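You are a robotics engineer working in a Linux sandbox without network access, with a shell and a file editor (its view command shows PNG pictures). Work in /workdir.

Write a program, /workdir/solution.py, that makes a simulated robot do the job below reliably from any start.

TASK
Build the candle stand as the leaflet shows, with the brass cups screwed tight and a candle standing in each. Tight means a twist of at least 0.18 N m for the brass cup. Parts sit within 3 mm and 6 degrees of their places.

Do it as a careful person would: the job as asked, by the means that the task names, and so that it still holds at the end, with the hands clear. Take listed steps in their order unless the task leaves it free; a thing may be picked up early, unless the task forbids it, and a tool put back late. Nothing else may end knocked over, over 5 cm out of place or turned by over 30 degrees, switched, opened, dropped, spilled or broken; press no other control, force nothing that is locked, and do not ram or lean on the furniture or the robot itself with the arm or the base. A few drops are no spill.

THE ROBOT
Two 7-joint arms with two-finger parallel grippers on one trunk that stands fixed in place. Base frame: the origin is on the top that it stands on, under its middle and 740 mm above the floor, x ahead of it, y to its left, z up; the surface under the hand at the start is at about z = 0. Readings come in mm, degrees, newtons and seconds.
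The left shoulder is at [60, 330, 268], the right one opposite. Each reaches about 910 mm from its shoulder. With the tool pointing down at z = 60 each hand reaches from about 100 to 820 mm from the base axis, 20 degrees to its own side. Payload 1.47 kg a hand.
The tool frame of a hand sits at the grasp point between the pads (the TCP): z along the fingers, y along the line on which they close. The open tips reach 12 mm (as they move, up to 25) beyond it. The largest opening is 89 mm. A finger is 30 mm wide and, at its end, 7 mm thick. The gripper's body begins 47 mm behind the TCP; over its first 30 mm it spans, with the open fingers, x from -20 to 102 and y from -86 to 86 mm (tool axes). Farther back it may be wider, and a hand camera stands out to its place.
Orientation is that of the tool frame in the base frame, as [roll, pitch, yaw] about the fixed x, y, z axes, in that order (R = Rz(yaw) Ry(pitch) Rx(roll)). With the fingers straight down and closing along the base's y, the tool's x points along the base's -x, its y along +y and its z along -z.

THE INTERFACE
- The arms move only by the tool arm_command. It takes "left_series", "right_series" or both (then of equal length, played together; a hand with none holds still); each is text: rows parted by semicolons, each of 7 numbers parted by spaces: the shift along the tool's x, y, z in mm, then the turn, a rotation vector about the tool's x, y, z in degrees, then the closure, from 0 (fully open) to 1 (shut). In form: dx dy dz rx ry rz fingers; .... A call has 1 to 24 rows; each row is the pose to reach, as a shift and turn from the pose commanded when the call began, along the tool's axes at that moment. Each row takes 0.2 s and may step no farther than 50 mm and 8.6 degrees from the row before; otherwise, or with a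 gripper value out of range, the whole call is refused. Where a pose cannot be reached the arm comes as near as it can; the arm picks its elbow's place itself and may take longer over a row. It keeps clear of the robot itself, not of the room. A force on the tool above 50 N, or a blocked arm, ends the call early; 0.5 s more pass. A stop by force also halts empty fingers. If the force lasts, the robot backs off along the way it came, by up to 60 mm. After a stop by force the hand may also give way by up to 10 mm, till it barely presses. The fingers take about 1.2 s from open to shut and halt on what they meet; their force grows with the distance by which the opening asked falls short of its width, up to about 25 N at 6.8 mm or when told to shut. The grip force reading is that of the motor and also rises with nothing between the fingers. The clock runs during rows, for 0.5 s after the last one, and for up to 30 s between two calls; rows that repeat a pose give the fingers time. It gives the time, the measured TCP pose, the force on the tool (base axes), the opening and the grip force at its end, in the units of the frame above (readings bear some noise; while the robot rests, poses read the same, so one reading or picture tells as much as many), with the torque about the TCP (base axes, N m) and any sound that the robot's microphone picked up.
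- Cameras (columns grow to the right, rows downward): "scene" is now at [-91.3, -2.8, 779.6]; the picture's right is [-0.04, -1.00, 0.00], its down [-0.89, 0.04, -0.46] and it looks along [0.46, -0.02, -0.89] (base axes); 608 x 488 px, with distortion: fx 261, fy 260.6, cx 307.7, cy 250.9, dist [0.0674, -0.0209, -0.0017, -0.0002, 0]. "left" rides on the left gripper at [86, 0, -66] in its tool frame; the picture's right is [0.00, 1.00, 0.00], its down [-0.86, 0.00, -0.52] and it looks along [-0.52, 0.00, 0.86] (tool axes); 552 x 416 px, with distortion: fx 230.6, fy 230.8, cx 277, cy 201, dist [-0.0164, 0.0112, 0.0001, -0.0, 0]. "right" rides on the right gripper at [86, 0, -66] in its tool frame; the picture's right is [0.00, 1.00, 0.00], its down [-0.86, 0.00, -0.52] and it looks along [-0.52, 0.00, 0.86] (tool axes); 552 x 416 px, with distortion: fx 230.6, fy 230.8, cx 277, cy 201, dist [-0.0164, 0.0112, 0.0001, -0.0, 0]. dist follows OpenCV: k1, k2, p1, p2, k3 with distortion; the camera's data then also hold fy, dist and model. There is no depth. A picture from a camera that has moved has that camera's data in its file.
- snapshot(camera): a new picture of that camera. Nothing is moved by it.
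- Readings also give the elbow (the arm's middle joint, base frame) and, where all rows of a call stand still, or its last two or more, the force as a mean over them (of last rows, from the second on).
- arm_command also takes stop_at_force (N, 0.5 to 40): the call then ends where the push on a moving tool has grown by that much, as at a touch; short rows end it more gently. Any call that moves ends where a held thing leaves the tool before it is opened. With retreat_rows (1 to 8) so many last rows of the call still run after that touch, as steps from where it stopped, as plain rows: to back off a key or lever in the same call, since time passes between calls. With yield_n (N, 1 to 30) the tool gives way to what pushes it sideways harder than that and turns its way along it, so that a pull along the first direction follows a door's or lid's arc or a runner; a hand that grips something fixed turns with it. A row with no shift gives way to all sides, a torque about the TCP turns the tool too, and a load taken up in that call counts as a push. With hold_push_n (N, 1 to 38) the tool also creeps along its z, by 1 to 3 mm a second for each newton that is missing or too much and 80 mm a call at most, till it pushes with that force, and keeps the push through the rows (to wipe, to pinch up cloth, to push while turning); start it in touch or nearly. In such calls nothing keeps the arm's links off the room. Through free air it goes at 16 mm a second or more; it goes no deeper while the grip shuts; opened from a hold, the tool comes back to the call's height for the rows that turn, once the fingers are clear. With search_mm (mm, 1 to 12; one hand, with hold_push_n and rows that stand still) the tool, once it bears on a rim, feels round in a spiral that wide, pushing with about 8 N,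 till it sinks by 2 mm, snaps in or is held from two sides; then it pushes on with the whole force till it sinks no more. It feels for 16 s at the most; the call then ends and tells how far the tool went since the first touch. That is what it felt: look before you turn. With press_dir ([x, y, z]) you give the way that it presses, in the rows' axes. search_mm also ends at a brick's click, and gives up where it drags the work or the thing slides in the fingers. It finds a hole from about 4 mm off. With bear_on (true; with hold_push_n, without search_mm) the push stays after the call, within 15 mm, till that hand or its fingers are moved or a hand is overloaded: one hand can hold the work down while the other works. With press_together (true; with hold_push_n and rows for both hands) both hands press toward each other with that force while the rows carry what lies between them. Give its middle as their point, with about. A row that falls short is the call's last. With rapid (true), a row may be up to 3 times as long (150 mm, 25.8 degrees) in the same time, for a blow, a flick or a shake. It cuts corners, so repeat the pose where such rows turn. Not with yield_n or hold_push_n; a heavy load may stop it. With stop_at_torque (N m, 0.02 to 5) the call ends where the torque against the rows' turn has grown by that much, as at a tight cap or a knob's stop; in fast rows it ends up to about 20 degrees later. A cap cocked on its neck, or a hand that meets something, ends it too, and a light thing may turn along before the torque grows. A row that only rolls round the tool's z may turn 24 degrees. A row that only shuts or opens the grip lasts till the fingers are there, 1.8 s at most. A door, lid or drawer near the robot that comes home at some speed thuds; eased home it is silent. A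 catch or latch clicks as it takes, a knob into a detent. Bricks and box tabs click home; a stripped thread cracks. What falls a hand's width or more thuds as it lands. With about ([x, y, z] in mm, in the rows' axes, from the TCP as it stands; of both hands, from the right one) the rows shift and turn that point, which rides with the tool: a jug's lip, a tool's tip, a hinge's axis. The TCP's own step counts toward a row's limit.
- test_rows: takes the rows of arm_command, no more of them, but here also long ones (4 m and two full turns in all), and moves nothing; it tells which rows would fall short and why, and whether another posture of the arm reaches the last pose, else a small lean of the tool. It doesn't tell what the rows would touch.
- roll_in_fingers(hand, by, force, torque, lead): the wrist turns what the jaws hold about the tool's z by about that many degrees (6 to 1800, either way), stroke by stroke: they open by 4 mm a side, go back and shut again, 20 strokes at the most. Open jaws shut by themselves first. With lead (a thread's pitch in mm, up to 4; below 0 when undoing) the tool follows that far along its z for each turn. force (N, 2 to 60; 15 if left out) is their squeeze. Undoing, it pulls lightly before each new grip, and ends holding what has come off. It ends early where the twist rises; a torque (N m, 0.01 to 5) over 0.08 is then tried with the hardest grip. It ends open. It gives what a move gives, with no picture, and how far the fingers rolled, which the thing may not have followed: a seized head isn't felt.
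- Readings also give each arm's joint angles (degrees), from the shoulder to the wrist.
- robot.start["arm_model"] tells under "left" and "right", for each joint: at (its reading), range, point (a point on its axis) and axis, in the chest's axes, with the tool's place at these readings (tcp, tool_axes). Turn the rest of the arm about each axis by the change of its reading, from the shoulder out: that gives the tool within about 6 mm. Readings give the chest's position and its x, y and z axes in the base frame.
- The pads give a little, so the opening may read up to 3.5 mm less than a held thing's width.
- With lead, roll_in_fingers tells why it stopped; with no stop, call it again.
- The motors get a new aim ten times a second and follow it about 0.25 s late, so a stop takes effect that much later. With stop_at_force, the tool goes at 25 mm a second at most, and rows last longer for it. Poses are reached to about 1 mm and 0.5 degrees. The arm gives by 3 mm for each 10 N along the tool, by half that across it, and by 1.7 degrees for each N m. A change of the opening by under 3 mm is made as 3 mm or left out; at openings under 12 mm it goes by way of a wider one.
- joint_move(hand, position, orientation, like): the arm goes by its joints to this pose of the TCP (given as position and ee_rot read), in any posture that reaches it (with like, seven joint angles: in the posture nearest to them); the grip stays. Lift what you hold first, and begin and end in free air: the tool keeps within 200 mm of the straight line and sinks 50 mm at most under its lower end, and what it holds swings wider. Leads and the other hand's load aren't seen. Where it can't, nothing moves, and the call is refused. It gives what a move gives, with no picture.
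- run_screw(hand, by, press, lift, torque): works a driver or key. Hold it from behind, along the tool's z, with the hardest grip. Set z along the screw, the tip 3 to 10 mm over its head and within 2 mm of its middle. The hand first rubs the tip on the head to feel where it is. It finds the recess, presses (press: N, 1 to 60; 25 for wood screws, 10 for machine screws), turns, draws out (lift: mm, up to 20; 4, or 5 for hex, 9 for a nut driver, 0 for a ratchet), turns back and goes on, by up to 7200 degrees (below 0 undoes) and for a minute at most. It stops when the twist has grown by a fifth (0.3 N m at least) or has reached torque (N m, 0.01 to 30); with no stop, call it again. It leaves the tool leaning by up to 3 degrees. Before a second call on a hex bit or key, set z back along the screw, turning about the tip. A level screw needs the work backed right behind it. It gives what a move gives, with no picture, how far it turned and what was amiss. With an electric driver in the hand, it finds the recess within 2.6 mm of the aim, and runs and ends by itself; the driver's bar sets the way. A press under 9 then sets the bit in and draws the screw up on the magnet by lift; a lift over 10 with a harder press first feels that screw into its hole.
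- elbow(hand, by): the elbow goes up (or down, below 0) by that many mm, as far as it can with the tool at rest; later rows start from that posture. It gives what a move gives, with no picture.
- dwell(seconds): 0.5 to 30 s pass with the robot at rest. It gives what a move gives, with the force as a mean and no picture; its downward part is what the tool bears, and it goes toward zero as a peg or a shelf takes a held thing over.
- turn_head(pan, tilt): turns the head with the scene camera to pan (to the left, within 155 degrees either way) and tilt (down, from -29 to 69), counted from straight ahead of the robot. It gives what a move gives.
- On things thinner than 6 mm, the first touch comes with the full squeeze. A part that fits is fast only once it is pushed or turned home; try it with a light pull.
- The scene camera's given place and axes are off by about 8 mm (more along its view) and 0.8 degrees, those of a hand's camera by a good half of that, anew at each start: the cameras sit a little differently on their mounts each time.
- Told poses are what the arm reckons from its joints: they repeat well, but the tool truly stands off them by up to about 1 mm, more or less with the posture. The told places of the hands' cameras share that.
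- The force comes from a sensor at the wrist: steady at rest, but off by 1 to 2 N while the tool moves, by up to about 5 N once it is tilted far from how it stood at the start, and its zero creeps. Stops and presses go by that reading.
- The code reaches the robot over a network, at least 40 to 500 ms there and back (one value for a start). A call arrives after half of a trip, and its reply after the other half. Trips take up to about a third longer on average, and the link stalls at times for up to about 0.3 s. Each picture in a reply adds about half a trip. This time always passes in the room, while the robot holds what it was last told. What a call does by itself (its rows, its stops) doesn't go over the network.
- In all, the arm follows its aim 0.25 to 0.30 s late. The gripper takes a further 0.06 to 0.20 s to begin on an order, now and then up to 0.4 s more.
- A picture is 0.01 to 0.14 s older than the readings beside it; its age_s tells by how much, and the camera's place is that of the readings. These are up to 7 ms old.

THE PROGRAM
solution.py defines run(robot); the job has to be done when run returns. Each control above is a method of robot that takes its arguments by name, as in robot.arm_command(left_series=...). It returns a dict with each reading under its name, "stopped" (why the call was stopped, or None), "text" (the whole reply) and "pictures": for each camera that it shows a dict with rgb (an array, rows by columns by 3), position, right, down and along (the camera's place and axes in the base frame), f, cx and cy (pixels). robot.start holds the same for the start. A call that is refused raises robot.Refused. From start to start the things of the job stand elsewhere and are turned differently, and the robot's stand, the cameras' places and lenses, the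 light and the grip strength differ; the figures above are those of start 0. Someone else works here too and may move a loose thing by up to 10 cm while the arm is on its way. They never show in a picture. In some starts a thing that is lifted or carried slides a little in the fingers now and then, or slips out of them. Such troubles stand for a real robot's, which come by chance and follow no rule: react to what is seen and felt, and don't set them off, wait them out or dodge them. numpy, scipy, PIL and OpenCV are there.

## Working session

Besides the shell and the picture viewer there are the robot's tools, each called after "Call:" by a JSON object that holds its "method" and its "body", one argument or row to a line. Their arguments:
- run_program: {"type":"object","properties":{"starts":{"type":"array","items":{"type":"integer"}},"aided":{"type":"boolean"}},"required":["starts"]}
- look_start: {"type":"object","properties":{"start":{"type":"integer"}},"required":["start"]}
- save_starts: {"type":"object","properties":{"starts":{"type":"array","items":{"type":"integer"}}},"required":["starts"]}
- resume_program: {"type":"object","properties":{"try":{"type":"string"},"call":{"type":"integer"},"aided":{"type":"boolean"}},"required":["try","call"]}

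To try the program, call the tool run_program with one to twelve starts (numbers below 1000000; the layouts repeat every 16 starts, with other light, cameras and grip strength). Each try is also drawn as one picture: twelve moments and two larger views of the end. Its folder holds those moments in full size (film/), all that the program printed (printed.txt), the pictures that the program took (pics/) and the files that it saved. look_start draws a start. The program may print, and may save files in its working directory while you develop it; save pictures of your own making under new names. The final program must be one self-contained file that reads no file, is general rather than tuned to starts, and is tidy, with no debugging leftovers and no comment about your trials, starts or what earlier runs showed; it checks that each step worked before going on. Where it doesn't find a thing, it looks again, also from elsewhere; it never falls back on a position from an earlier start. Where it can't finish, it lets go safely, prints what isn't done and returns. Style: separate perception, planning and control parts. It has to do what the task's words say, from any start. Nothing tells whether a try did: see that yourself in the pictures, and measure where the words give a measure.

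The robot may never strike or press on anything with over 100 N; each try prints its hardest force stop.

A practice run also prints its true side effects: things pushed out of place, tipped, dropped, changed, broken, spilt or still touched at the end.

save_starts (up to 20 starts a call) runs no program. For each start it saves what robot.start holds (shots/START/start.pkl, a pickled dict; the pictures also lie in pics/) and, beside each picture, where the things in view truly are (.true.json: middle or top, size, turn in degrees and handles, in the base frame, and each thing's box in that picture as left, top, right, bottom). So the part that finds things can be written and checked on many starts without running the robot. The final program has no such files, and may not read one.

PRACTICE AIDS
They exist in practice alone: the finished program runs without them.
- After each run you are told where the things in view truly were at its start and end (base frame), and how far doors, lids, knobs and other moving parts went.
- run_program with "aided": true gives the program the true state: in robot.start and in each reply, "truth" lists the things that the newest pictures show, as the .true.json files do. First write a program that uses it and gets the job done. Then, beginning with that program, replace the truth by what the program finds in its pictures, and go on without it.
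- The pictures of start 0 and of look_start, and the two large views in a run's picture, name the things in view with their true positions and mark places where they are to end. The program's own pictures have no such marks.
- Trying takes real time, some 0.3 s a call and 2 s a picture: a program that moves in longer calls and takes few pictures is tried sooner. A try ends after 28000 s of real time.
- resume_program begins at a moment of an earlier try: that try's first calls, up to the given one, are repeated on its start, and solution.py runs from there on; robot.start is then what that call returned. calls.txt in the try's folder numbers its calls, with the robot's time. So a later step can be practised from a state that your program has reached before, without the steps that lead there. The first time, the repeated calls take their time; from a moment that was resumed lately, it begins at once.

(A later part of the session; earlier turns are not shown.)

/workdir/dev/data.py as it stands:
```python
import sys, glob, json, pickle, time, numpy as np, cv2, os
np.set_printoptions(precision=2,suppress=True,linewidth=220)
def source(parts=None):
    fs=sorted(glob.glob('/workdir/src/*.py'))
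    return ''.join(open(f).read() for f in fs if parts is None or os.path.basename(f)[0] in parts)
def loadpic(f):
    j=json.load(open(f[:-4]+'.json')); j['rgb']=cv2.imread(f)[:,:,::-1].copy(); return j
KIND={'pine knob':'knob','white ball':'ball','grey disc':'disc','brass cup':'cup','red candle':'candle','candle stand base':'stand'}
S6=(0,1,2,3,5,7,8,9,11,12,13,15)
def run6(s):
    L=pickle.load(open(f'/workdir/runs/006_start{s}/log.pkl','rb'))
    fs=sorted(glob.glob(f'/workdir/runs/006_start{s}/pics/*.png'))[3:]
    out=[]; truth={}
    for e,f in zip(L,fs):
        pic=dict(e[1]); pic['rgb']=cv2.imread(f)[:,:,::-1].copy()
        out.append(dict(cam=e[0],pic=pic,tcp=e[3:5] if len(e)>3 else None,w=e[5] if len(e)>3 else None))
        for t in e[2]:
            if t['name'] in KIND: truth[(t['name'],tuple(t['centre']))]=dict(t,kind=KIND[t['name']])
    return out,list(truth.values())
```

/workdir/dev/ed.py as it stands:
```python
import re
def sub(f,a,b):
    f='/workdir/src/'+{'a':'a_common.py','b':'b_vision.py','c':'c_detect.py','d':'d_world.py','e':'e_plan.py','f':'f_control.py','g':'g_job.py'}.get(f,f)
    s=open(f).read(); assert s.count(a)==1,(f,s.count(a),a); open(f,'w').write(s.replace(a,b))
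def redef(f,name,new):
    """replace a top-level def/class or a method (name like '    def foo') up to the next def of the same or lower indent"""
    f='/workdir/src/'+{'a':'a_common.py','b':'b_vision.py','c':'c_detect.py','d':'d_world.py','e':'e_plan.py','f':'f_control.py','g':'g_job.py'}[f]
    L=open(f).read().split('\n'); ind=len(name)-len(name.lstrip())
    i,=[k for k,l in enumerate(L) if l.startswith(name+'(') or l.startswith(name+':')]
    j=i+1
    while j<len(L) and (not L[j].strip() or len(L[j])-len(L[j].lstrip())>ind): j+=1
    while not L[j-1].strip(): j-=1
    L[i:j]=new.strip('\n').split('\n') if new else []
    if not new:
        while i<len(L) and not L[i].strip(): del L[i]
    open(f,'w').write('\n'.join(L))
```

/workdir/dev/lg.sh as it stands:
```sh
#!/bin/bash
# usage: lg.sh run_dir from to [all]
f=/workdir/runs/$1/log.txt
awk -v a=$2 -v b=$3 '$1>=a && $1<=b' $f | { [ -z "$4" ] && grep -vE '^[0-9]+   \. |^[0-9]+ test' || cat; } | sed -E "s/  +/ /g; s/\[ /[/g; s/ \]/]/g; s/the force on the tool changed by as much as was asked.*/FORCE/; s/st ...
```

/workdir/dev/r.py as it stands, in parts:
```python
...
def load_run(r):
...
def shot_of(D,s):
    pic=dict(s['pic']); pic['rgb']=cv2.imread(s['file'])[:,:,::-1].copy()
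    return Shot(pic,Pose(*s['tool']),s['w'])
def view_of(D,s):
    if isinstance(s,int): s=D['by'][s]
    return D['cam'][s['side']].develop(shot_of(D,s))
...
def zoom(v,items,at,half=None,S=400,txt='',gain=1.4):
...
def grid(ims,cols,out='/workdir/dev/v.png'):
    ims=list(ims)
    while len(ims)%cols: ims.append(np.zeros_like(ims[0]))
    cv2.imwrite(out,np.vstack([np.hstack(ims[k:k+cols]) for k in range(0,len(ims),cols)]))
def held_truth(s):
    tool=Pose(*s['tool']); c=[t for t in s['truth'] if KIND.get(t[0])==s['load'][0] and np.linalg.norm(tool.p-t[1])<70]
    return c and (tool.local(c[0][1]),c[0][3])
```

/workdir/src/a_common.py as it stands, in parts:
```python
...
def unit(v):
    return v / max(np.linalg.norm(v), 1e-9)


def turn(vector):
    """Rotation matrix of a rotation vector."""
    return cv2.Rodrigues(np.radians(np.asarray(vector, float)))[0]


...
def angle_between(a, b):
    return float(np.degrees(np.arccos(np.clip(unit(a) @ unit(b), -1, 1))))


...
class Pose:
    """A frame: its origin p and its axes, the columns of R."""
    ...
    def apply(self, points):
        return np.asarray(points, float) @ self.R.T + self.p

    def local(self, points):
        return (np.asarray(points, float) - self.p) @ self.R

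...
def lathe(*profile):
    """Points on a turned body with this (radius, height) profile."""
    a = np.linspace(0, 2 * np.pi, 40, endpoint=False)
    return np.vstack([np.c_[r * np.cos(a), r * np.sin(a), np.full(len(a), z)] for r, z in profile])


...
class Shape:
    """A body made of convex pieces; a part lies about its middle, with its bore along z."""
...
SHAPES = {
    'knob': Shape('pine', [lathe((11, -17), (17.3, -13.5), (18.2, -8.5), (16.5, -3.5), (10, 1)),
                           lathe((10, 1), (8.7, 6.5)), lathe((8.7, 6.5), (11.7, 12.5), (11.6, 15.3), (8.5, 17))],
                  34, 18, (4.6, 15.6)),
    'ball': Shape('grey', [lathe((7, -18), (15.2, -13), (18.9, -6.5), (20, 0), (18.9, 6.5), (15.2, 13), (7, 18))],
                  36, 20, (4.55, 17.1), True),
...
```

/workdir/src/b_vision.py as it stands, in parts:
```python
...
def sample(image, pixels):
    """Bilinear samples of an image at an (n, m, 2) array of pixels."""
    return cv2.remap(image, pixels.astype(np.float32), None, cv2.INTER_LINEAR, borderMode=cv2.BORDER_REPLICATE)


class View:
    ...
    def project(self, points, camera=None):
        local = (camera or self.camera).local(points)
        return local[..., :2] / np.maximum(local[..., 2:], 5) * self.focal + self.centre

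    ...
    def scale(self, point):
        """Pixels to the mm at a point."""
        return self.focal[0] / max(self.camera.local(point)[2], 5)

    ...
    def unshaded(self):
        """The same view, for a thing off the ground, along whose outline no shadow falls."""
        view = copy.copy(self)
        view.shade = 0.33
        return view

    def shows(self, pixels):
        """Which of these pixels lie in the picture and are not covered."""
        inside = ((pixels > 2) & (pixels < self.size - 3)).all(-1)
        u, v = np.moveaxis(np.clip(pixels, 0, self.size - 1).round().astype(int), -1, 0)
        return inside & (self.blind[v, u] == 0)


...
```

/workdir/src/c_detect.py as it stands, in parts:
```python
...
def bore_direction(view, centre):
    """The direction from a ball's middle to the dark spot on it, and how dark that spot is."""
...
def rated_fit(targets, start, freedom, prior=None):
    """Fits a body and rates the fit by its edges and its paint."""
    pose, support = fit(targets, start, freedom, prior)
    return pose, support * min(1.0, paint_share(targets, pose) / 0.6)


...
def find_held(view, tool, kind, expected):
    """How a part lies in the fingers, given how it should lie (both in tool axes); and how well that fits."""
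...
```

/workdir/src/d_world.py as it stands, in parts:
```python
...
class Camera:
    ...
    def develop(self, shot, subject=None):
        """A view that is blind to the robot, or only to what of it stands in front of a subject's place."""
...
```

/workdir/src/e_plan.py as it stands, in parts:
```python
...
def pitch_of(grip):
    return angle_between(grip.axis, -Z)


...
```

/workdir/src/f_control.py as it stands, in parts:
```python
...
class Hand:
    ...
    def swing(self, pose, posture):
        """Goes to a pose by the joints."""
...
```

```bash
cd /workdir; W=200 dev/lg.sh 010_start6 225 272 | head -40; cat dev/r.py
```

```text
233 pic 40 r base[228, 23, 83] y91 T0 knob[230, -77, 54] y-44 T0 ball[230, -78, 222] y-10 T6
233 held ball [-0.8 0.5 9.8] [-0.8 0.5 -0.] pitch 0.0/3.0 q 0.51 at [230.3 -78.3 220.2] w 37.7 38.1
233 track [0.4 1.2 0.] [0. 0.1 0.] sup 0.88 0.90 rod [230.9 -76.2 37.]
234 pic 41 r base[228, 23, 83] y91 T0 knob[230, -77, 54] y-44 T0 ball[230, -76, 160] y-11 T6
234 held ball [0.7 0.6 7.6] [1.6 0.1 -2.2] pitch 3.0/14.9 q 0.66 at [231.4 -75.2 160.5] w 37.7 38.1
234 track [-0. -0.1 0.] [0. 0.1 0.] sup 0.83 0.87 rod [231. -76.2 37.]
237 caught at -1.7
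240 caught at -1.7
244 engage -1.7
245 pic 42 r base[228, 23, 83] y91 T0 knob[231, -77, 54] y-44 T0 ball[231, -77, 159] y-12 T15
245 held ball [2.4 0.6 6.1] [1.2 -0. -3.1] pitch 14.9/34.0 q 0.64 at [233.5 -74.4 160.2] w 37.7 38.1
245 track [-0.2 -0.5 0.] [-0.1 0.1 0.] sup 0.76 0.76 rod [231.2 -76.5 37.]
248 caught at -1.7
251 caught at -1.7
255 engage -1.7
256 pic 43 r base[229, 23, 83] y91 T0 knob[231, -77, 54] y-44 T0 ball[230, -79, 160] y-16 T33
256 held ball [-0.1 0.6 7.6] [-3.5 0. 0.1] pitch 34.0/14.3 q 0.76 at [231.2 -78.4 160.] w 37.7 38.1
256 track [0.5 -0.7 0.] [-0.2 0. 0.] sup 0.74 0.76 rod [230.8 -77.2 37.]
260 caught at -1.2
263 caught at -1.2
266 engage -1.2
267 pic 44 r base[228, 23, 83] y91 T0 knob[231, -77, 54] y-44 T0 ball[231, -77, 138] y-12 T14
267 held ball [0.4 0.5 7.6] [0.6 -0.1 -0.] pitch 14.3/14.3 q 0.68 at [232.1 -76.5 137.9] w 37.7 38.1
# replay helpers
import sys; sys.path.insert(0,'/workdir/dev')
from data import *
def log(*a):
    if VERB: print(*a)
VERB=True
exec(source('abcde'))
def load_run(r):
    D=pickle.load(open(f'/workdir/runs/{r}/shots.pkl','rb')); D['run']=r
    D['cam']={}
    for s,(m,t) in D['cams'].items():
        c=Camera(); c.mount,c.tint,c.slack=m,t,1.5; D['cam'][s]=c
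    fs=sorted(glob.glob(f'/workdir/runs/{r}/pics/*.png'),key=lambda f:int(f.split('/')[-1].split('_')[0]))
    fs=[f for f in fs if not f.split('/')[-1].startswith('000')]
    for s,f in zip(D['shots'],fs): s['file']=f
    D['by']={s['n']:s for s in D['shots']}
    return D
def shot_of(D,s):
    pic=dict(s['pic']); pic['rgb']=cv2.imread(s['file'])[:,:,::-1].copy()
    return Shot(pic,Pose(*s['tool']),s['w'])
def view_of(D,s):
    if isinstance(s,int): s=D['by'][s]
    return D['cam'][s['side']].develop(shot_of(D,s))
def world_of(D,s):
    if isinstance(s,int): s=D['by'][s]
    w=World(); w.board=Board(Pose(*D['board'][:2]),D['board'][2]); w.room=Room(*D['room']); w.rack=D['rack'] and Pose(*D['rack'])
    w.stand=s['stand'] and Pose(*s['stand']); w.seated=[w.seats[k] for k in s['seated']]
    w.loose=[Sighting(k,Pose(p,R),0.9) for k,p,R in s['loose']]
    return w
def zoom(v,items,at,half=None,S=400,txt='',gain=1.4):
    c=v.project(at); half=half or 34*v.scale(at); s=S/2/half
    M=np.array([[-s,0,S/2+s*c[0]],[0,-s,S/2+s*c[1]]])
    src=np.clip(v.rgb[:,:,::-1]*gain,0,255).astype(np.uint8); src[v.blind>0,0]=np.minimum(src[v.blind>0,0],200)+50
    im=cv2.warpAffine(src,M,(S,S),flags=cv2.INTER_CUBIC)
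    for k,(sh,pose) in enumerate(items):
        P,N,B=contour(v,sh,pose)
        for p in v.project(P): cv2.circle(im,tuple((M@np.r_[p,1]).round().astype(int)),1,[(255,0,255),(0,255,0),(0,255,255)][k%3],-1)
    cv2.putText(im,txt,(3,12),0,0.42,(0,255,255))
    return im
def grid(ims,cols,out='/workdir/dev/v.png'):
    ims=list(ims)
    while len(ims)%cols: ims.append(np.zeros_like(ims[0]))
    cv2.imwrite(out,np.vstack([np.hstack(ims[k:k+cols]) for k in range(0,len(ims),cols)]))
def held_truth(s):
    tool=Pose(*s['tool']); c=[t for t in s['truth'] if KIND.get(t[0])==s['load'][0] and np.linalg.norm(tool.p-t[1])<70]
    return c and (tool.local(c[0][1]),c[0][3])
```

```bash
cd /workdir; cat > dev/h4.py <<'E'
from r import *
import r
r.VERB=False
ims=[]
for run,ns in (('010_start4',(43,44,45)),('010_start6',(40,41,42))):
    D=load_run(run)
    for n in ns:
        s=D['by'][n]
        if not s['load']: 
            ims.append(np.zeros((400,400,3),np.uint8)); continue
        tool=Pose(*s['tool']); v=D['cam'][s['side']].develop(shot_of(D,s),tool.p)
        kind,p,R=s['load']; g=Pose(p,R)
        f,q=find_held(v,tool,kind,g)
        ims.append(zoom(v,[(SHAPES[kind],tool@g),(SHAPES[kind],tool@f)],tool.apply(p),txt='%d %.0f/%.0f q%.2f %s'%(n,pitch_of(g),pitch_of(f),q,held_truth(s)),gain=1.2))
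grid(ims,3)
E
cd dev; python3 h4.py; W=200 ./lg.sh 010_start4 228 251; sed -n 135,215p ../src/b_vision.py
```

```text
228 FETCH ball [304.7 -518.4 27.] tilt 0 right cost 1.4 lean 0 pitch 0 [0. 0. 9.7] True
235 pic 42 r base[302, -124, 83] y-90 T0 ball[305, -519, 27] y-44 T0
235 refit ball [304.8 -518.7 27.] [0.1 -0.3 -0.] tilt 0/1 q 1.00
237 pic 43 r base[302, -124, 83] y-90 T0 ball[305, -519, 27] y-44 T0
237 refit ball [305.4 -519. 26.9] [0.6 -0.3 -0.1] tilt 0/0 q 0.94
250 pic 44 r base[302, -124, 83] y-90 T0 knob[302, -24, 54] y37 T0 ball[301, -25, 221] y46 T0
250 held ball [1.4 0.2 9.2] [0.6 0.2 -0.1] pitch 0.2/12.7 q 0.86 at [301.2 -24.6 220.6] w 37.6 37.6
250 track [0. 1. 0.] [-0. -0. 0.] sup 0.89 0.93 rod [301. -23.4 37.]
        return np.zeros(2), 0.0
    steps, strength, liking = edge_profiles(view, shape.paint, points, normals, dark, 1.5 * reach + 1)
    grid = np.arange(-reach, reach + 0.01, max(0.7, reach / 12))
    shifts = np.stack(np.meshgrid(grid, grid), -1).reshape(-1, 2)
    index = np.clip(np.round((shifts @ normals.T - steps[0]) / EDGE_STEP).astype(int), 0, len(steps) - 1)
    votes = (np.tanh(strength / 0.12) * liking)[np.arange(len(points)), index].mean(1)
    return shifts[votes.argmax()], float(votes.max())


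def edge_offsets(view, paint, points, normals, dark, reach):
    """For each contour point: how far out its edge lies (pixels), and a weight from 0 to 1."""
    steps, strength, liking = edge_profiles(view, paint, points, normals, dark, reach + 1)
    inner = strength[:, 1:-1]
    peak = (inner >= strength[:, :-2]) & (inner >= strength[:, 2:])
    merit = np.sqrt(strength) * liking * np.exp(-0.5 * (steps / reach) ** 2)
    k = (merit[:, 1:-1] * peak).argmax(1) + 1
    each = np.arange(len(k))
    before, top, after = strength[each, k - 1], strength[each, k], strength[each, k + 1]
    fraction = np.clip((after - before) / (2 * np.maximum(2 * top - before - after, 1e-6)), -0.5, 0.5)
    weight = np.clip((top * liking[each, k] - 0.02) / 0.06, 0, 1) * peak.any(1)
    return steps[k] + fraction * EDGE_STEP + GLARE * dark, weight


def fit(targets, start, freedom, prior=None, reaches=(4, 3, 2, 1.5, 1.5)):
    """Lays the contours of a rigid body on the edges in some views.

    Each target is a view and a shape in the body's frame. The columns of freedom (6 x n) are the shifts
    and turns by which the body may plausibly differ from the prior pose.
    Returns the pose and the share of the contours that lies on edges.
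    """
    pose, prior, support = start, prior or start, 0.0
    for reach in reaches:
        rows, misses, weights = [], [], []
        for view, shape in targets:
            points, normals, dark = contour(view, shape, pose)
            if len(points) < 6:
                continue
            miss, weight = edge_offsets(view, shape.paint, points, normals, dark, reach)
            local = view.camera.local(points)
            gain = normals * view.focal / local[:, 2:]
            push = np.c_[gain, -(gain * local[:, :2]).sum(1) / local[:, 2]] @ view.camera.R.T
            rows.append(np.c_[push, np.radians(np.cross(points - pose.p, push))] @ freedom)
            misses.append(miss)
            weights.append(weight)
        if not rows:
            return pose, 0.0
        rows, misses, weights = np.vstack(rows), np.concatenate(misses), np.concatenate(weights)
        away = np.linalg.lstsq(freedom, np.r_[pose.p - prior.p, turn_vector(pose.R @ prior.R.T)], rcond=None)[0]
        step = np.zeros(len(away))
        for _ in range(4):
            w = weights / (1 + ((misses - rows @ step) / (0.35 * reach)) ** 2)
            step = np.linalg.solve(rows.T * w @ rows + np.eye(len(step)), rows.T * w @ misses - away)
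        pose = pose.nudged(freedom @ step)
        support = float(np.mean(weights / (1 + ((misses - rows @ step) / 1.1) ** 4)))
    return pose, support


def leeway(shift, rise, lean, spin=0.0):
    """Plausible departures along and about the base axes."""
    amounts = np.array([shift, shift, rise, lean, lean, spin], float)
    return np.diag(amounts)[:, amounts > 0]


def finger_tip(opening):
    """How far the finger tips reach beyond the TCP."""
    return 25 - 55 * (1 - np.sqrt(1 - (opening / 110 - 0.148) ** 2))


def hand_clouds(opening, slack):
    """The parts of a hand that its own camera sees, in tool axes, each grown by slack."""
    tip, inner = finger_tip(opening), opening / 2 - slack
    wide, narrow = (-15 - slack, 15 + slack), (-12 - slack, 12 + slack)
    clouds = [block((-25, 24 + slack), (-56, 56), (-60, -45 + slack))]
    for side in (-1, 1):
        clouds.append(block(wide, side * np.array([inner, opening / 2 + 12 + slack]), (tip - 37, tip + slack)))
        clouds.append(np.vstack([block(narrow, side * np.array([inner + 2, opening / 2 + 17]), (tip - 45, tip - 33)),
                                 block(narrow, side * np.array([14, 58 + opening / 3]), (-60, tip - 66))]))
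    return clouds


ARM_FEET = {'left': np.array([60.0, 330.0, 0.0]), 'right': np.array([60.0, -330.0, 0.0])}
```

View /workdir/dev/v.png

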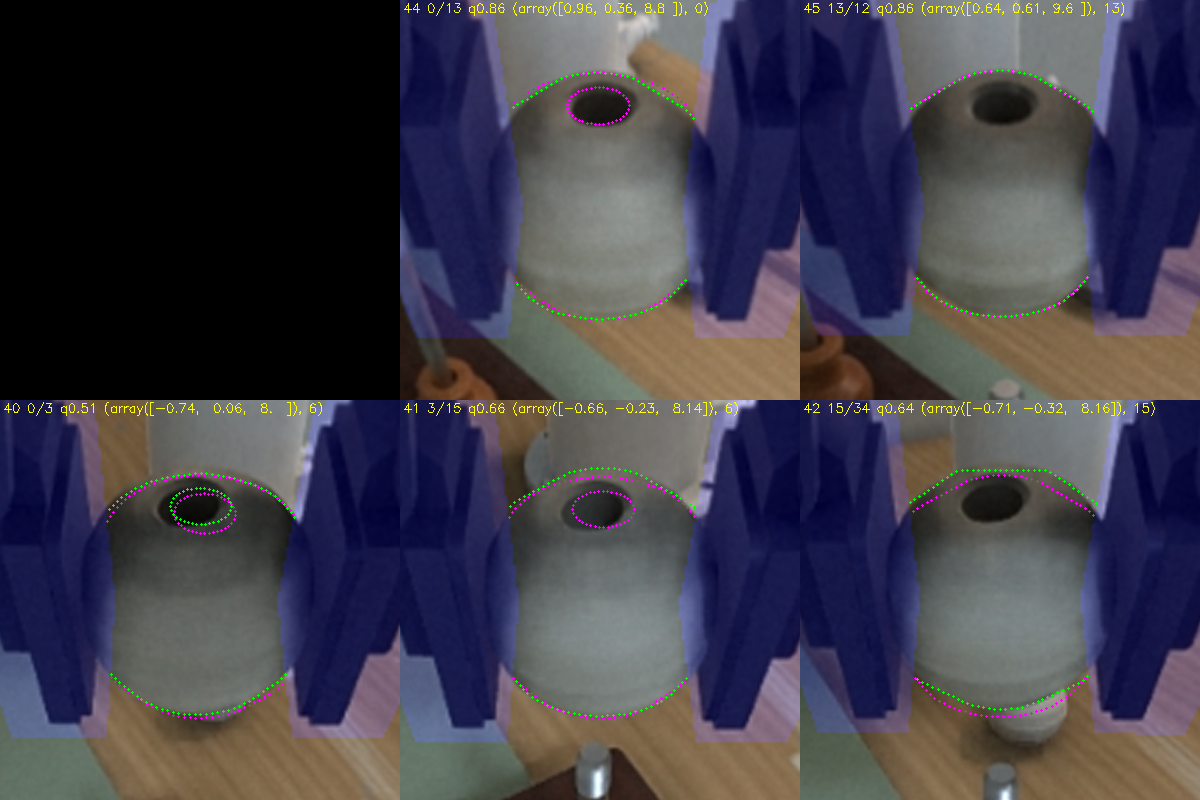

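```bash
cd /workdir; sed -n 150,262p src/c_detect.py; cat dev/h2.py
```

```text
    runs = [list(run) for on, run in itertools.groupby(range(len(ys)), lambda j: closed[j]) if on]
    span = max(runs, key=len, default=[])
    if len(span) < 25:
        return Room(far, right, left, (far, 0.0, 0.0))
    return Room(far, right, left, (np.percentile(front[span], 15) - CELL, ys[span[0]], ys[span[-1]]))


def paint_share(targets, pose):
    """How much of a shape's picture has its paint."""
    total = count = 0.0
    for view, shape in targets:
        inner = pose.apply(np.vstack([piece.mean(0) + (piece[::3] - piece.mean(0)) * k
                                      for piece in shape.pieces for k in (0.45, 0.8)]))
        pixels = view.project(inner)
        seen = view.shows(pixels)
        total += sample(view.paint[shape.paint], pixels[None])[0, seen].sum()
        count += seen.sum()
    return total / max(count, 20)


def bore_direction(view, centre):
    """The direction from a ball's middle to the dark spot on it, and how dark that spot is."""
    radius, height = SHAPES['ball'].bore
    size = radius * view.scale(centre)
    light = view.colour[..., 0]
    dark = cv2.GaussianBlur(light, (0, 0), 1.3 * size) - cv2.GaussianBlur(light, (0, 0), 0.45 * size)
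    u, v = np.mgrid[-1:1:51j, -1:1:51j].reshape(2, -1)
    ways = np.c_[u, v, np.sqrt(np.abs(1 - u * u - v * v))][u * u + v * v < 0.8]
    ways = ways @ swing(Z, unit(view.camera.p - centre)).T
    pixels = view.project(centre + height * ways)
    depth = sample(dark, pixels[None])[0] * view.shows(pixels)
    return ways[depth.argmax()], float(depth.max())


@dataclass(eq=False)
class Sighting:
    kind: str
    pose: Pose
    quality: float


def rated_fit(targets, start, freedom, prior=None):
    """Fits a body and rates the fit by its edges and its paint."""
    pose, support = fit(targets, start, freedom, prior)
    return pose, support * min(1.0, paint_share(targets, pose) / 0.6)


def appraise(views, kind, start, freedom, prior=None):
    shape = SHAPES[kind]
    pose, quality = rated_fit([(view, shape) for view in views], start, freedom, prior)
    axis = -pose.axis if shape.two_way and pose.axis[2] < 0 else pose.axis
    return Sighting(kind, Pose(pose.p, swing(Z, axis)), quality)


def distinct(sightings):
    """The best of each group of sightings that share a place."""
    kept = []
    for s in sorted(sightings, key=lambda s: -s.quality):
        if all(np.linalg.norm(s.pose.p - other.pose.p) > 25 for other in kept):
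            kept.append(s)
    return kept


def centred(view, shape, pose, reach):
    """A pose moved over the ground, by up to about reach mm, to where the contour fits best; and how well."""
    shift, votes = best_shift(view, shape, pose, max(3.0, reach * view.scale(pose.p)))
    return Pose(view.at_height(view.project(pose.p) + shift, pose.p[2]), pose.R), votes


def leaning_axes(kind):
    """Directions in which a part's axis may come to rest."""
    leans = {'knob': (35, 70, 100, 180), 'cup': (55, 85, 110, 180), 'disc': (24,), 'candle': (90,)}[kind]
    return [turn(Z * heading) @ turn(Y * lean) @ Z for lean in leans
            for heading in (range(0, 360, 15 if kind == 'candle' else 30) if lean < 180 else (0,))]


def examine_upright(views, kind, xy, board):
    """The best fit of a part that stands upright at about xy, on the board or on the table."""
    shape, edge = SHAPES[kind], board.inside(xy)
    grounds = [z for z, possible in ((BOARD_TOP, edge > -20), (0.0, edge < 20)) if possible]
    starts = [centred(views[0], shape, Pose([*xy[:2], z + shape.height / 2]), 14)[0] for z in grounds]
    return max((appraise(views, kind, start, leeway(10, 0.5, 0)) for start in starts), key=lambda s: s.quality)


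def examine(views, kind, xy, board):
    """The pose of a loose part of this kind at about xy: upright if that explains the views, else leaning."""
    shape, view = SHAPES[kind], views[0]
    upright = examine_upright(views, kind, xy, board)
    if kind == 'ball':
        centre = upright.pose.p
        axis, depth = max((bore_direction(v, centre) for v in views), key=lambda spot: spot[1])
        if depth < 0.12:
            axis = unit(np.cross(centre - view.camera.p, Z))
        starts = [Pose(centre, swing(Z, axis))]
    elif upright.quality > 0.8:
        starts = [upright.pose]
    else:
        tries = [centred(view, shape, board.resting(shape, xy, swing(Z, axis)), 14) for axis in leaning_axes(kind)]
        starts = [pose for pose, _ in sorted(tries, key=lambda t: -t[1])[:3]] + [upright.pose]
    leaning = max((appraise(views, kind, s, leeway(10, 2.0, 15), board.resting(shape, s.p, s.R)) for s in starts),
                  key=lambda s: s.quality)
    if leaning.pose.tilt > 9 and leaning.quality > upright.quality + (-0.02 if kind == 'ball' else 0.05):
        return leaning
    return upright


def find_parts(views, board, wanted, kinds, look=examine):
    """The loose parts of these kinds that the views show at the places that wanted(xy) accepts."""
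    found = []
    for paint in sorted({SHAPES[kind].paint for kind in kinds}):
        scores = np.array([blob_score(view, paint) for view in views])
        for cell in peaks(np.sort(scores, axis=0)[-2:].mean(0), 0.3, 30):
            if not wanted(GRID[cell]):
from r import *
VERB=False
runs=sys.argv[1].split(',')
cases=[]
for r in runs:
    D=load_run(r)
    S=[s for s in D['shots'] if s['load']]
    if r.startswith('009'): S=S[::5]
    for s in S:
        tool=Pose(*s['tool']); v=D['cam'][s['side']].develop(shot_of(D,s),tool.p); k,p,R=s['load']
        cases.append((r,s['n'],v,tool,k,Pose(p,R),held_truth(s)))
for r,n,v,tool,k,g0,t in cases:
    out=[]
    for shade in (0.12,0.25,0.45):
        v.shade=shade
        g,q=find_held(v,tool,k,g0)
        out.append('%s p%.1f q%.2f'%(np.round(g.p,1),pitch_of(g),q))
    print(r[-8:],n,k,np.round(g0.p,1),'|',' | '.join(out),'| T',t and np.round(t[0],1))
```

```bash
cd /workdir/dev; cat > h5.py <<'E'
from r import *
import r
r.VERB=False
for run in sorted(glob.glob('/workdir/runs/%s_start*'%sys.argv[1])):
    D=load_run(run.split('/')[-1]); prev=None; out=[]
    for s in D['shots']:
        if s['load'] and not (prev and prev['load']):
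            t=held_truth(s); tool=Pose(*s['tool']); kind,p,R=s['load']
            if t:
                d=t[0]-p; T=(tool@Pose(p,R)).tilt
                out.append('%d%s %.1f,%.1f,%.1f T%d/%.0f w%.1f'%(s['n'],kind[0:2],*d,t[1],T,s['w']))
        prev=s
    print(run[-7:],' | '.join(out))
E
python3 h5.py 010
```

```text
_start0 17kn 0.5,-0.4,0.1 T0/0 w35.7 | 23kn -0.7,0.6,0.2 T0/0 w35.7 | 29kn 0.4,-0.1,0.6 T0/0 w36.0 | 35ba -0.1,0.4,-1.1 T0/0 w39.7 | 41ba -0.9,-0.5,-0.9 T0/0 w38.3 | 47di 0.0,-0.2,-0.2 T0/0 w46.7 | 53ba 0.9,0.0,-1.7 T1/0 w39.7 | 59di 0.0,-0.0,-0.8 T3/0 w48.1 | 65cu 0.4,-0.5,-0.1 T0/0 w28.1
_start1 19kn -0.4,0.6,-0.2 T0/0 w36.0 | 25kn 1.3,0.5,0.8 T0/0 w36.5 | 31kn -0.5,-0.7,-0.5 T1/0 w36.5 | 39ba -0.3,0.1,-0.4 T0/0 w39.6 | 46ba 0.0,0.6,0.5 T0/0 w39.6 | 52di -1.1,0.0,-0.2 T0/0 w47.5 | 58ba -0.3,-0.0,0.2 T0/0 w38.9 | 64di 0.5,-0.5,-0.1 T1/0 w45.6 | 70cu -0.5,-0.4,-0.4 T0/0 w28.3
_start2 17kn -1.0,-0.1,-0.4 T1/0 w36.5 | 23kn -0.5,0.2,-0.6 T0/0 w36.5 | 29kn -1.4,0.3,0.6 T0/0 w35.2 | 35ba -1.0,0.9,-0.5 T0/0 w39.0 | 41ba -1.9,-0.3,-0.1 T2/0 w38.7 | 47di -2.2,-0.0,0.3 T0/0 w45.4 | 128ba -1.6,0.5,0.6 T0/0 w39.7 | 132ba -2.0,-0.1,0.6 T20/0 w39.7
_start3 19kn 0.5,0.3,0.1 T0/0 w35.7 | 25kn -0.4,-1.3,-0.5 T1/0 w36.3 | 31kn -0.1,-0.0,-0.1 T0/0 w36.3 | 37ba -0.5,-0.4,-0.3 T0/0 w39.3 | 43ba -1.1,-0.6,0.2 T0/0 w38.4 | 49di -0.1,-0.6,-1.3 T1/0 w47.7 | 55ba 0.3,0.7,-0.1 T0/0 w38.4 | 61di -0.4,0.1,0.1 T1/0 w46.8 | 67cu -0.1,-0.3,0.0 T0/0 w28.8
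_start4 20kn 0.7,-0.3,-0.3 T1/0 w36.0 | 26kn -0.3,-0.2,-0.6 T0/0 w36.4 | 32kn -1.9,0.5,-0.1 T3/0 w36.4 | 38ba 0.4,0.3,-0.1 T1/0 w39.6 | 44ba 0.1,0.4,-0.5 T0/0 w37.6 | 51ba -0.3,-0.2,0.2 T1/0 w39.6 | 58ba -0.1,0.5,-0.1 T0/0 w38.7 | 64di -0.2,0.3,-0.5 T0/0 w48.0 | 70ba -0.9,1.0,-0.3 T1/0 w38.4 | 76di -0.2,0.2,-1.4 T1/0 w45.6 | 82cu 0.7,0.1,0.3 T0/0 w28.3
_start5 19kn -0.7,0.5,-0.5 T1/0 w36.3 | 25kn -0.2,0.3,-0.3 T1/0 w36.3 | 31kn -0.9,-0.9,-1.1 T5/0 w36.3 | 37ba -1.4,-0.7,-2.0 T0/0 w39.7 | 43ba -0.9,0.2,-0.7 T1/0 w38.1 | 49di 0.1,0.0,-0.9 T1/0 w47.1 | 55ba -1.6,0.2,-0.5 T1/0 w39.1
_start6 21kn -1.9,-0.2,0.2 T1/0 w35.4 | 28kn -0.4,-0.8,-0.5 T4/0 w36.0 | 34kn -0.2,-0.2,-0.7 T0/0 w36.0 | 40ba -0.7,0.1,-1.8 T6/0 w37.7 | 47ba -1.0,-0.2,0.0 T0/0 w38.1 | 53ba 0.5,0.2,-0.8 T0/0 w39.4 | 59di -1.4,0.2,-0.8 T1/0 w45.6 | 65ba -0.7,0.0,0.2 T0/0 w39.4 | 73di -0.4,0.3,-0.9 T0/0 w45.6 | 79cu -0.7,0.4,0.6 T0/0 w28.9
_start7 17kn -1.6,-0.7,-0.6 T1/0 w36.3
```

```bash
cd /workdir/dev; W=200 ./lg.sh 010_start2 253 268; W=200 ./lg.sh 010_start2 540 600;  cat > h4.py <<'E'
from r import *
import r
r.VERB=False
ims=[]
D=load_run('010_start2')
for n in map(int,sys.argv[1:]):
    s=D['by'][n]; tool=Pose(*s['tool'])
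    if s['load']:
        v=D['cam'][s['side']].develop(shot_of(D,s),tool.p)
        kind,p,R=s['load']; g=Pose(p,R)
        f,q=find_held(v,tool,kind,g)
        ims.append(zoom(v,[(SHAPES[kind],tool@g),(SHAPES[kind],tool@f)],tool.apply(p),txt='%d %.0f/%.0f q%.2f %s'%(n,pitch_of(g),pitch_of(f),q,held_truth(s)),gain=1.2))
    else:
        at=np.array([95.,-244,18]); v=D['cam'][s['side']].develop(shot_of(D,s),at)
        ims.append(zoom(v,[(SHAPES['ball'],Pose(at))],at,half=120,txt=str(n),gain=1.2))
grid(ims,3)
E

```

```text
253 REFUSED it found no way there; nothing moved [82.3 7.3 0. 114. 20.4 42.3 129.1]
253 SETBACK the left hand cannot get at the ball that way
253 FETCH ball [95.4 -243.2 17.8] tilt 0 right cost 9.4 lean 38 pitch 38 [0. 0. 16.7] True
261 pic 51 r base[302, -74, 83] y-90 T0 ball[95, -244, 18] y-172 T0
261 refit ball [95.9 -242.6 17.8] [0.5 0.6 -0.] tilt 0/0 q 0.87
263 pic 52 r base[302, -74, 83] y-90 T0 ball[95, -244, 18] y-172 T0
263 refit ball [95.7 -242.8 17.8] [-0.1 -0.2 0.] tilt 0/4 q 0.54
263 SETBACK the ball is not where it was
265 pic 53 r base[302, -74, 83] y-90 T0 ball[95, -244, 18] y-172 T0
265 best q 0.50 None
540 find_stand [0.84, 0.84] [303. -72.9 37.4] 0.1
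540 rod-check ball on the middle rod q 0.27 h -0.6
540 best q 0.50 None
540 WORLD stand [303. -72.9 37.] tilt 0.0 missing [] ball[96 -243 18] T0 q0.20 disc[200 -61 15] T21 q0.87 cup[510 62 27] T0 q0.92 cup[506 -255 27] T0 q0.89 cup[435 -58 28] T0 q0.79 candle[507 -423 68]
540 FETCH ball [95.8 -243.1 17.8] tilt 0 right cost 9.4 lean 38 pitch 38 [0. 0. 16.7] True
550 pic 126 r base[302, -74, 83] y-90 T0 ball[95, -244, 18] y-172 T0
550 refit ball [96. -242.8 17.9] [0.1 0.3 0.] tilt 0/0 q 0.88
552 pic 127 r base[302, -74, 83] y-90 T0 ball[95, -244, 18] y-172 T0
552 refit ball [95.9 -242.3 17.9] [-0.1 0.5 0.] tilt 0/1 q 0.63
562 pic 128 r base[302, -74, 83] y-90 T0 disc[302, -74, 81] y-134 T0 knob[301, -74, 54] y153 T0 ball[303, -74, 219] y173 T0
562 held ball [-0.6 -0.2 17.2] [-0.5 -0.2 0.2] pitch 37.6/65.9 q 0.88 at [303.3 -72.7 218.7] w 39.7 39.7
562 track [-0.3 0.4 0.] [0. -0.1 0.] sup 0.85 0.82 rod [302.6 -72.6 37.]
562 SETBACK the ball has turned in the fingers
562 pic 129 r base[302, -74, 83] y-90 T0 disc[302, -74, 81] y-134 T0 knob[301, -74, 54] y153 T0 ball[303, -74, 219] y173 T0
562 held ball [-0.8 -0.3 17.2] [-0.2 -0.1 -0.] pitch 65.9/64.9 q 0.85 at [303.1 -72.7 218.8] w 39.7 39.7
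581 FETCH ball [388.2 168.9 29.] tilt 90 right cost 9.8 lean 52 pitch 38 [0. 0. 15.2] True
586 pic 130 r base[302, -74, 83] y-90 T0 ball[389, 169, 28] y-159 T59
586 refit ball [389.5 171.1 29.] [1.4 2.2 0.] tilt 90/88 q 0.88
588 pic 131 r base[302, -74, 83] y-90 T0 ball[389, 169, 28] y-159 T59
588 refit ball [389.6 171. 29.] [0. -0. 0.] tilt 92/78 q 0.80
```

```bash
cd /workdir/dev; python3 h4.py 51 52 127 128 129 132
```

```text
(no output)
```

View /workdir/dev/v.png

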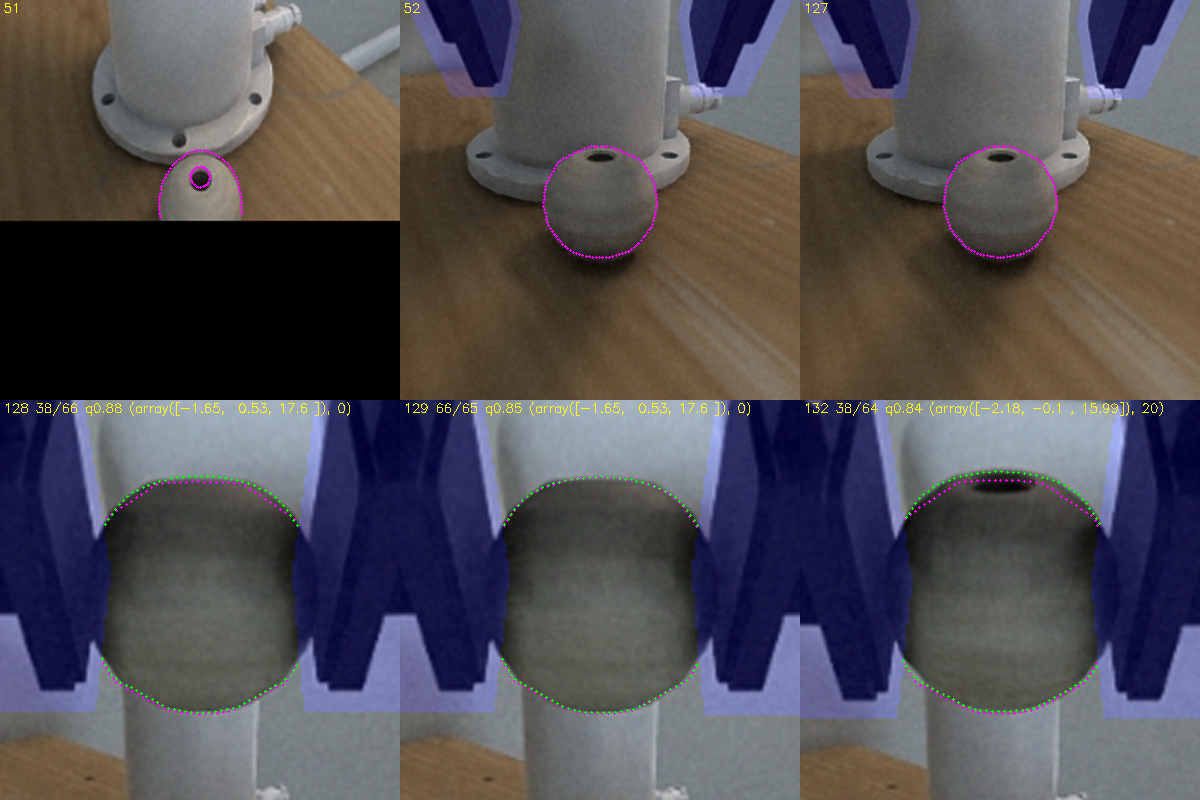

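```bash
cd /workdir/dev; cat > h6.py <<'E'
from r import *
import r
r.VERB=False
def bore2(view, centre):
    lean, heading = np.radians(np.mgrid[0:79:2, 0:360:2].reshape(2, -1))
    keep = np.arange(len(lean)) % np.maximum(1, (1/np.maximum(np.sin(lean),0.02)).astype(int)) == 0
    lean, heading = lean[keep], heading[keep]
    frames = swing(Z, unit(view.camera.p - centre)) @ Rotation.from_rotvec(np.c_[-np.sin(heading), np.cos(heading), 0*lean] * lean[:, None]).as_matrix()
    rings = lathe((2.5, 17.1), (6.8, 17.8))[::5]
    pixels = view.project(centre + rings @ frames.transpose(0, 2, 1))
    light = sample(view.colour[..., 0], pixels)
    depth = (np.sort(light[:, 8:], 1)[:, 2] - light[:, :8].mean(1)) * view.shows(pixels[:, :8]).all(1)
    return frames[depth.argmax(), :, 2], float(depth.max())
import time
for run in sorted(glob.glob('/workdir/runs/%s_start*'%sys.argv[1])):
    D=load_run(run.split('/')[-1]); out=[]
    for s in D['shots']:
        if s['load'] and s['load'][0]=='ball':
            t=held_truth(s); tool=Pose(*s['tool']); kind,p,R=s['load']
            if not t: continue
            v=D['cam'][s['side']].develop(shot_of(D,s),tool.p).unshaded()
            g,q=rated_fit([(v,Shape('grey',SHAPES['ball'].pieces))],tool@Pose(p,R),np.array([[*tool.R[:,0]*2,0,0,0],[*tool.R[:,1]*.3,0,0,0],[*tool.R[:,2]*.15,0,0,0]]).T)
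            t0=time.time(); a,d=bore2(v,g.p); t0=time.time()-t0; a0,d0=bore_direction(v,g.p)
            T=lambda a:min(angle_between(a,Z),angle_between(a,-Z))
            out.append('%d T%d %.0f(%.2f) %.0f(%.2f)'%(s['n'],t[1],T(a),d,T(a0),d0))
    print(run[-7:],' | '.join(out))
print(t0)
E
python3 h6.py 010
```

```text
_start0 35 T0 1(1.07) 3(0.68) | 36 T1 4(1.02) 5(0.62) | 37 T1 3(1.01) 5(0.62) | 41 T0 4(0.61) 7(0.43) | 42 T1 5(0.65) 7(0.48) | 43 T0 4(0.71) 7(0.53) | 53 T1 6(0.78) 7(0.46) | 54 T1 5(0.76) 7(0.44) | 55 T1 5(0.75) 7(0.44)
_start1 39 T0 6(1.25) 6(0.81) | 40 T0 2(1.31) 1(0.84) | 41 T1 3(1.32) 1(0.82) | 46 T0 4(0.48) 7(0.28) | 47 T1 5(0.47) 8(0.26) | 48 T1 4(0.44) 7(0.23) | 58 T0 3(0.61) 5(0.40) | 59 T0 3(0.62) 7(0.35) | 60 T0 3(0.59) 6(0.34)
_start2 35 T0 2(1.35) 4(0.89) | 36 T1 2(1.32) 4(0.84) | 37 T1 1(1.32) 4(0.81) | 41 T2 3(0.78) 5(0.48) | 42 T2 2(0.75) 4(0.43) | 43 T2 3(0.72) 5(0.41) | 128 T0 8(0.16) 64(0.30) | 129 T0 13(0.14) 64(0.31) | 132 T20 16(1.20) 25(0.53) | 133 T20 8(1.10) 25(0.50)
_start3 37 T0 1(1.13) 4(0.70) | 38 T0 2(1.08) 2(0.62) | 39 T1 0(1.07) 2(0.65) | 43 T0 5(1.01) 2(0.71) | 44 T0 4(0.77) 3(0.53) | 45 T1 5(0.67) 7(0.43) | 55 T0 3(0.90) 4(0.54) | 56 T1 3(0.92) 5(0.54) | 57 T1 5(0.92) 5(0.51)
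_start4 38 T1 2(1.28) 3(0.82) | 39 T1 3(1.32) 3(0.80) | 40 T1 3(1.29) 3(0.78) | 44 T0 3(1.17) 3(0.75) | 45 T13 15(1.04) 14(0.72) | 46 T11 14(1.03) 12(0.71) | 47 T11 14(1.01) 12(0.70) | 48 T12 13(1.04) 13(0.72) | 51 T1 3(1.18) 3(0.75) | 52 T14 17(1.03) 16(0.70) | 53 T9 11(1.01) 8(0.66) | 54 T9 12(1.01) 8(0.66) | 55 T8 9(1.02) 8(0.66) | 58 T0 3(1.19) 3(0.78) | 59 T1 2(1.24) 3(0.74) | 60 T1 3(1.16) 2(0.71) | 70 T1 2(1.28) 1(0.83) | 71 T1 2(1.37) 2(0.87) | 72 T1 1(1.30) 1(0.81)
_start5 37 T0 3(1.07) 5(0.69) | 38 T0 2(1.05) 3(0.68) | 39 T0 4(0.96) 6(0.57) | 43 T1 3(0.63) 4(0.36) | 44 T2 5(0.63) 7(0.39) | 45 T2 5(0.67) 6(0.42) | 55 T1 2(0.95) 2(0.58) | 56 T1 2(1.15) 3(0.72) | 57 T3 3(1.17) 3(0.74)
_start6 40 T6 6(1.01) 5(0.75) | 41 T6 2(0.74) 1(0.49) | 42 T15 14(1.02) 12(0.68) | 43 T33 33(1.00) 31(0.71) | 44 T14 15(1.06) 14(0.69) | 47 T0 2(1.25) 1(0.76) | 48 T0 1(1.25) 1(0.74) | 49 T1 2(1.24) 1(0.71) | 53 T0 3(0.69) 6(0.41) | 54 T1 5(0.71) 8(0.43) | 55 T1 4(0.71) 6(0.43) | 65 T0 0(1.07) 1(0.36) | 66 T2 4(1.08) 2(0.38) | 67 T1 3(1.10) 3(0.50) | 68 T3 1(1.16) 5(0.64) | 69 T6 3(1.17) 2(0.65)
_start7 
0.007379055023193359
```

```bash
cd /workdir/dev; python3 - <<'E'
from ed import *
redef('c','def bore_direction','''
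def bore_direction(view, centre):
    """The direction from a ball's middle to the darkest spot on it, and how much darker than its rim that spot is."""
    leans = [turn(Z * heading) @ Y * lean for lean in range(1, 79, 2) for heading in np.arange(0, 360, 120 / lean)]
    frames = swing(Z, unit(view.camera.p - centre)) @ Rotation.from_rotvec(leans, degrees=True).as_matrix()
    pixels = view.project(centre + lathe((2.5, 17.1), (6.8, 17.8))[::5] @ frames.transpose(0, 2, 1))
    light = sample(view.colour[..., 0], pixels)
    depth = (np.sort(light[:, 8:], 1)[:, 2] - light[:, :8].mean(1)) * view.shows(pixels[:, :8]).all(1)
    return frames[depth.argmax(), :, 2], float(depth.max())
''')
E
cat > h7.py <<'E'
from r import *
import r,time
r.VERB=False
for run in sorted(glob.glob('/workdir/runs/%s_start*'%sys.argv[1])):
    D=load_run(run.split('/')[-1]); S=D['shots'][:12]; V=[view_of(D,s) for s in S]
    balls={tuple(t[1]):t[3] for s in S for t in s['truth'] if KIND.get(t[0])=='ball'}
    for c,T in balls.items():
        c=np.array(c,float); out=[]
        for v in sorted(V,key=lambda v:-v.scale(c)):
            if v.camera.local(c)[2]>50 and v.shows(v.project(c+SHAPES['ball'].cloud)).all():
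                t0=time.time(); a,d=bore_direction(v,c); t0=time.time()-t0
                out.append('%.0f(%.2f o%.0f)'%(min(angle_between(a,Z),angle_between(a,-Z)),d,angle_between(v.camera.p-c,Z)))
        print(run[-7:],c,T,*out[:5])
print(t0)
E
python3 h7.py 010
```

```text
_start0 [ 445. -123.   27.] 0 3(1.90 o10) 1(1.25 o33) 4(1.22 o33) 2(1.54 o18) 4(0.91 o33)
_start0 [ 375. -365.   27.] 0 3(1.79 o13) 3(0.87 o36) 3(1.18 o27) 3(0.79 o44) 6(0.60 o53)
_start0 [112.  86.  19.] 38 39(0.82 o39) 39(0.60 o35) 38(0.83 o52) 35(0.60 o50) 38(0.83 o55)
_start1 [ 431. -128.   27.] 0 1(1.66 o7) 7(1.03 o33) 3(1.08 o32) 6(0.91 o33) 1(1.17 o33)
_start1 [ 393. -270.   27.] 0 1(1.46 o10) 1(1.38 o9) 1(1.05 o23) 10(0.64 o46) 1(1.12 o25)
_start1 [269. -93.  27.] 0 2(1.21 o36) 2(1.00 o33) 6(0.56 o53) 1(0.88 o38) 4(0.74 o42)
_start2 [543. -94.  27.] 0 8(1.79 o5) 5(1.51 o33) 1(0.98 o24) 7(1.04 o36) 8(1.22 o17)
_start2 [ 352. -410.   27.] 0 6(0.56 o43) 7(0.66 o48) 6(1.14 o32) 3(0.58 o35) 43(0.02 o65)
_start2 [  95. -244.   18.] 0 4(1.20 o45)
_start3 [ 473. -203.   27.] 0 1(1.34 o17) 1(1.22 o19) 1(1.07 o28) 1(1.27 o23) 2(1.27 o23)
_start3 [ 419. -403.   27.] 0 2(1.28 o23) 2(0.63 o45) 2(0.62 o41) 2(0.62 o34) 2(0.07 o64)
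_start3 [ 303. -370.   27.] 0 1(1.46 o22) 1(0.72 o40) 0(0.96 o35) 2(0.65 o47) 4(0.45 o54)
_start4 [ 433. -261.   27.] 0 4(1.28 o18) 5(1.37 o9) 5(0.94 o23) 4(0.68 o45) 5(0.78 o33)
_start4 [ 440. -396.   27.] 0 8(1.07 o24) 6(0.59 o44) 3(1.07 o21) 7(0.54 o41) 5(0.49 o34)
_start4 [ 305. -519.   27.] 0 4(0.40 o55) 4(0.62 o42) 2(0.26 o53) 1(0.37 o44) 43(0.04 o68)
_start5 [458. -23.  27.] 0 6(0.90 o20) 9(0.56 o46) 6(0.73 o21) 3(1.32 o42) 4(1.33 o18)
_start5 [ 552. -458.   27.] 0 3(0.85 o42) 4(1.30 o19) 5(0.72 o40)
_start5 [ 263. -417.   27.] 0 6(1.48 o29) 3(0.72 o46) 10(0.26 o58) 7(0.63 o51) 5(0.90 o40)
_start6 [536. -90.  27.] 0 1(1.78 o4) 5(1.18 o24) 1(1.40 o34) 1(1.04 o36) 3(1.09 o17)
_start6 [ 476. -448.   27.] 0 2(0.79 o47) 4(1.29 o21) 3(0.56 o46) 4(0.60 o38)
_start6 [ 142. -198.   18.] 0 4(1.33 o41) 10(1.06 o47) 4(1.07 o41) 11(0.45 o61) 5(0.52 o49)
_start7 [447. -93.  27.] 0 2(0.99 o27) 3(0.76 o29) 2(0.99 o35) 4(1.12 o17) 2(0.84 o37)
_start7 [ 402. -207.   27.] 0 1(1.01 o40) 3(1.25 o12) 1(1.23 o19) 0(1.21 o17) 3(0.60 o41)
_start7 [  62. -146.   18.] 0 1(0.65 o49) 4(0.60 o49) 5(0.50 o35) 10(0.18 o62) 5(0.28 o53)
0.04636812210083008
```

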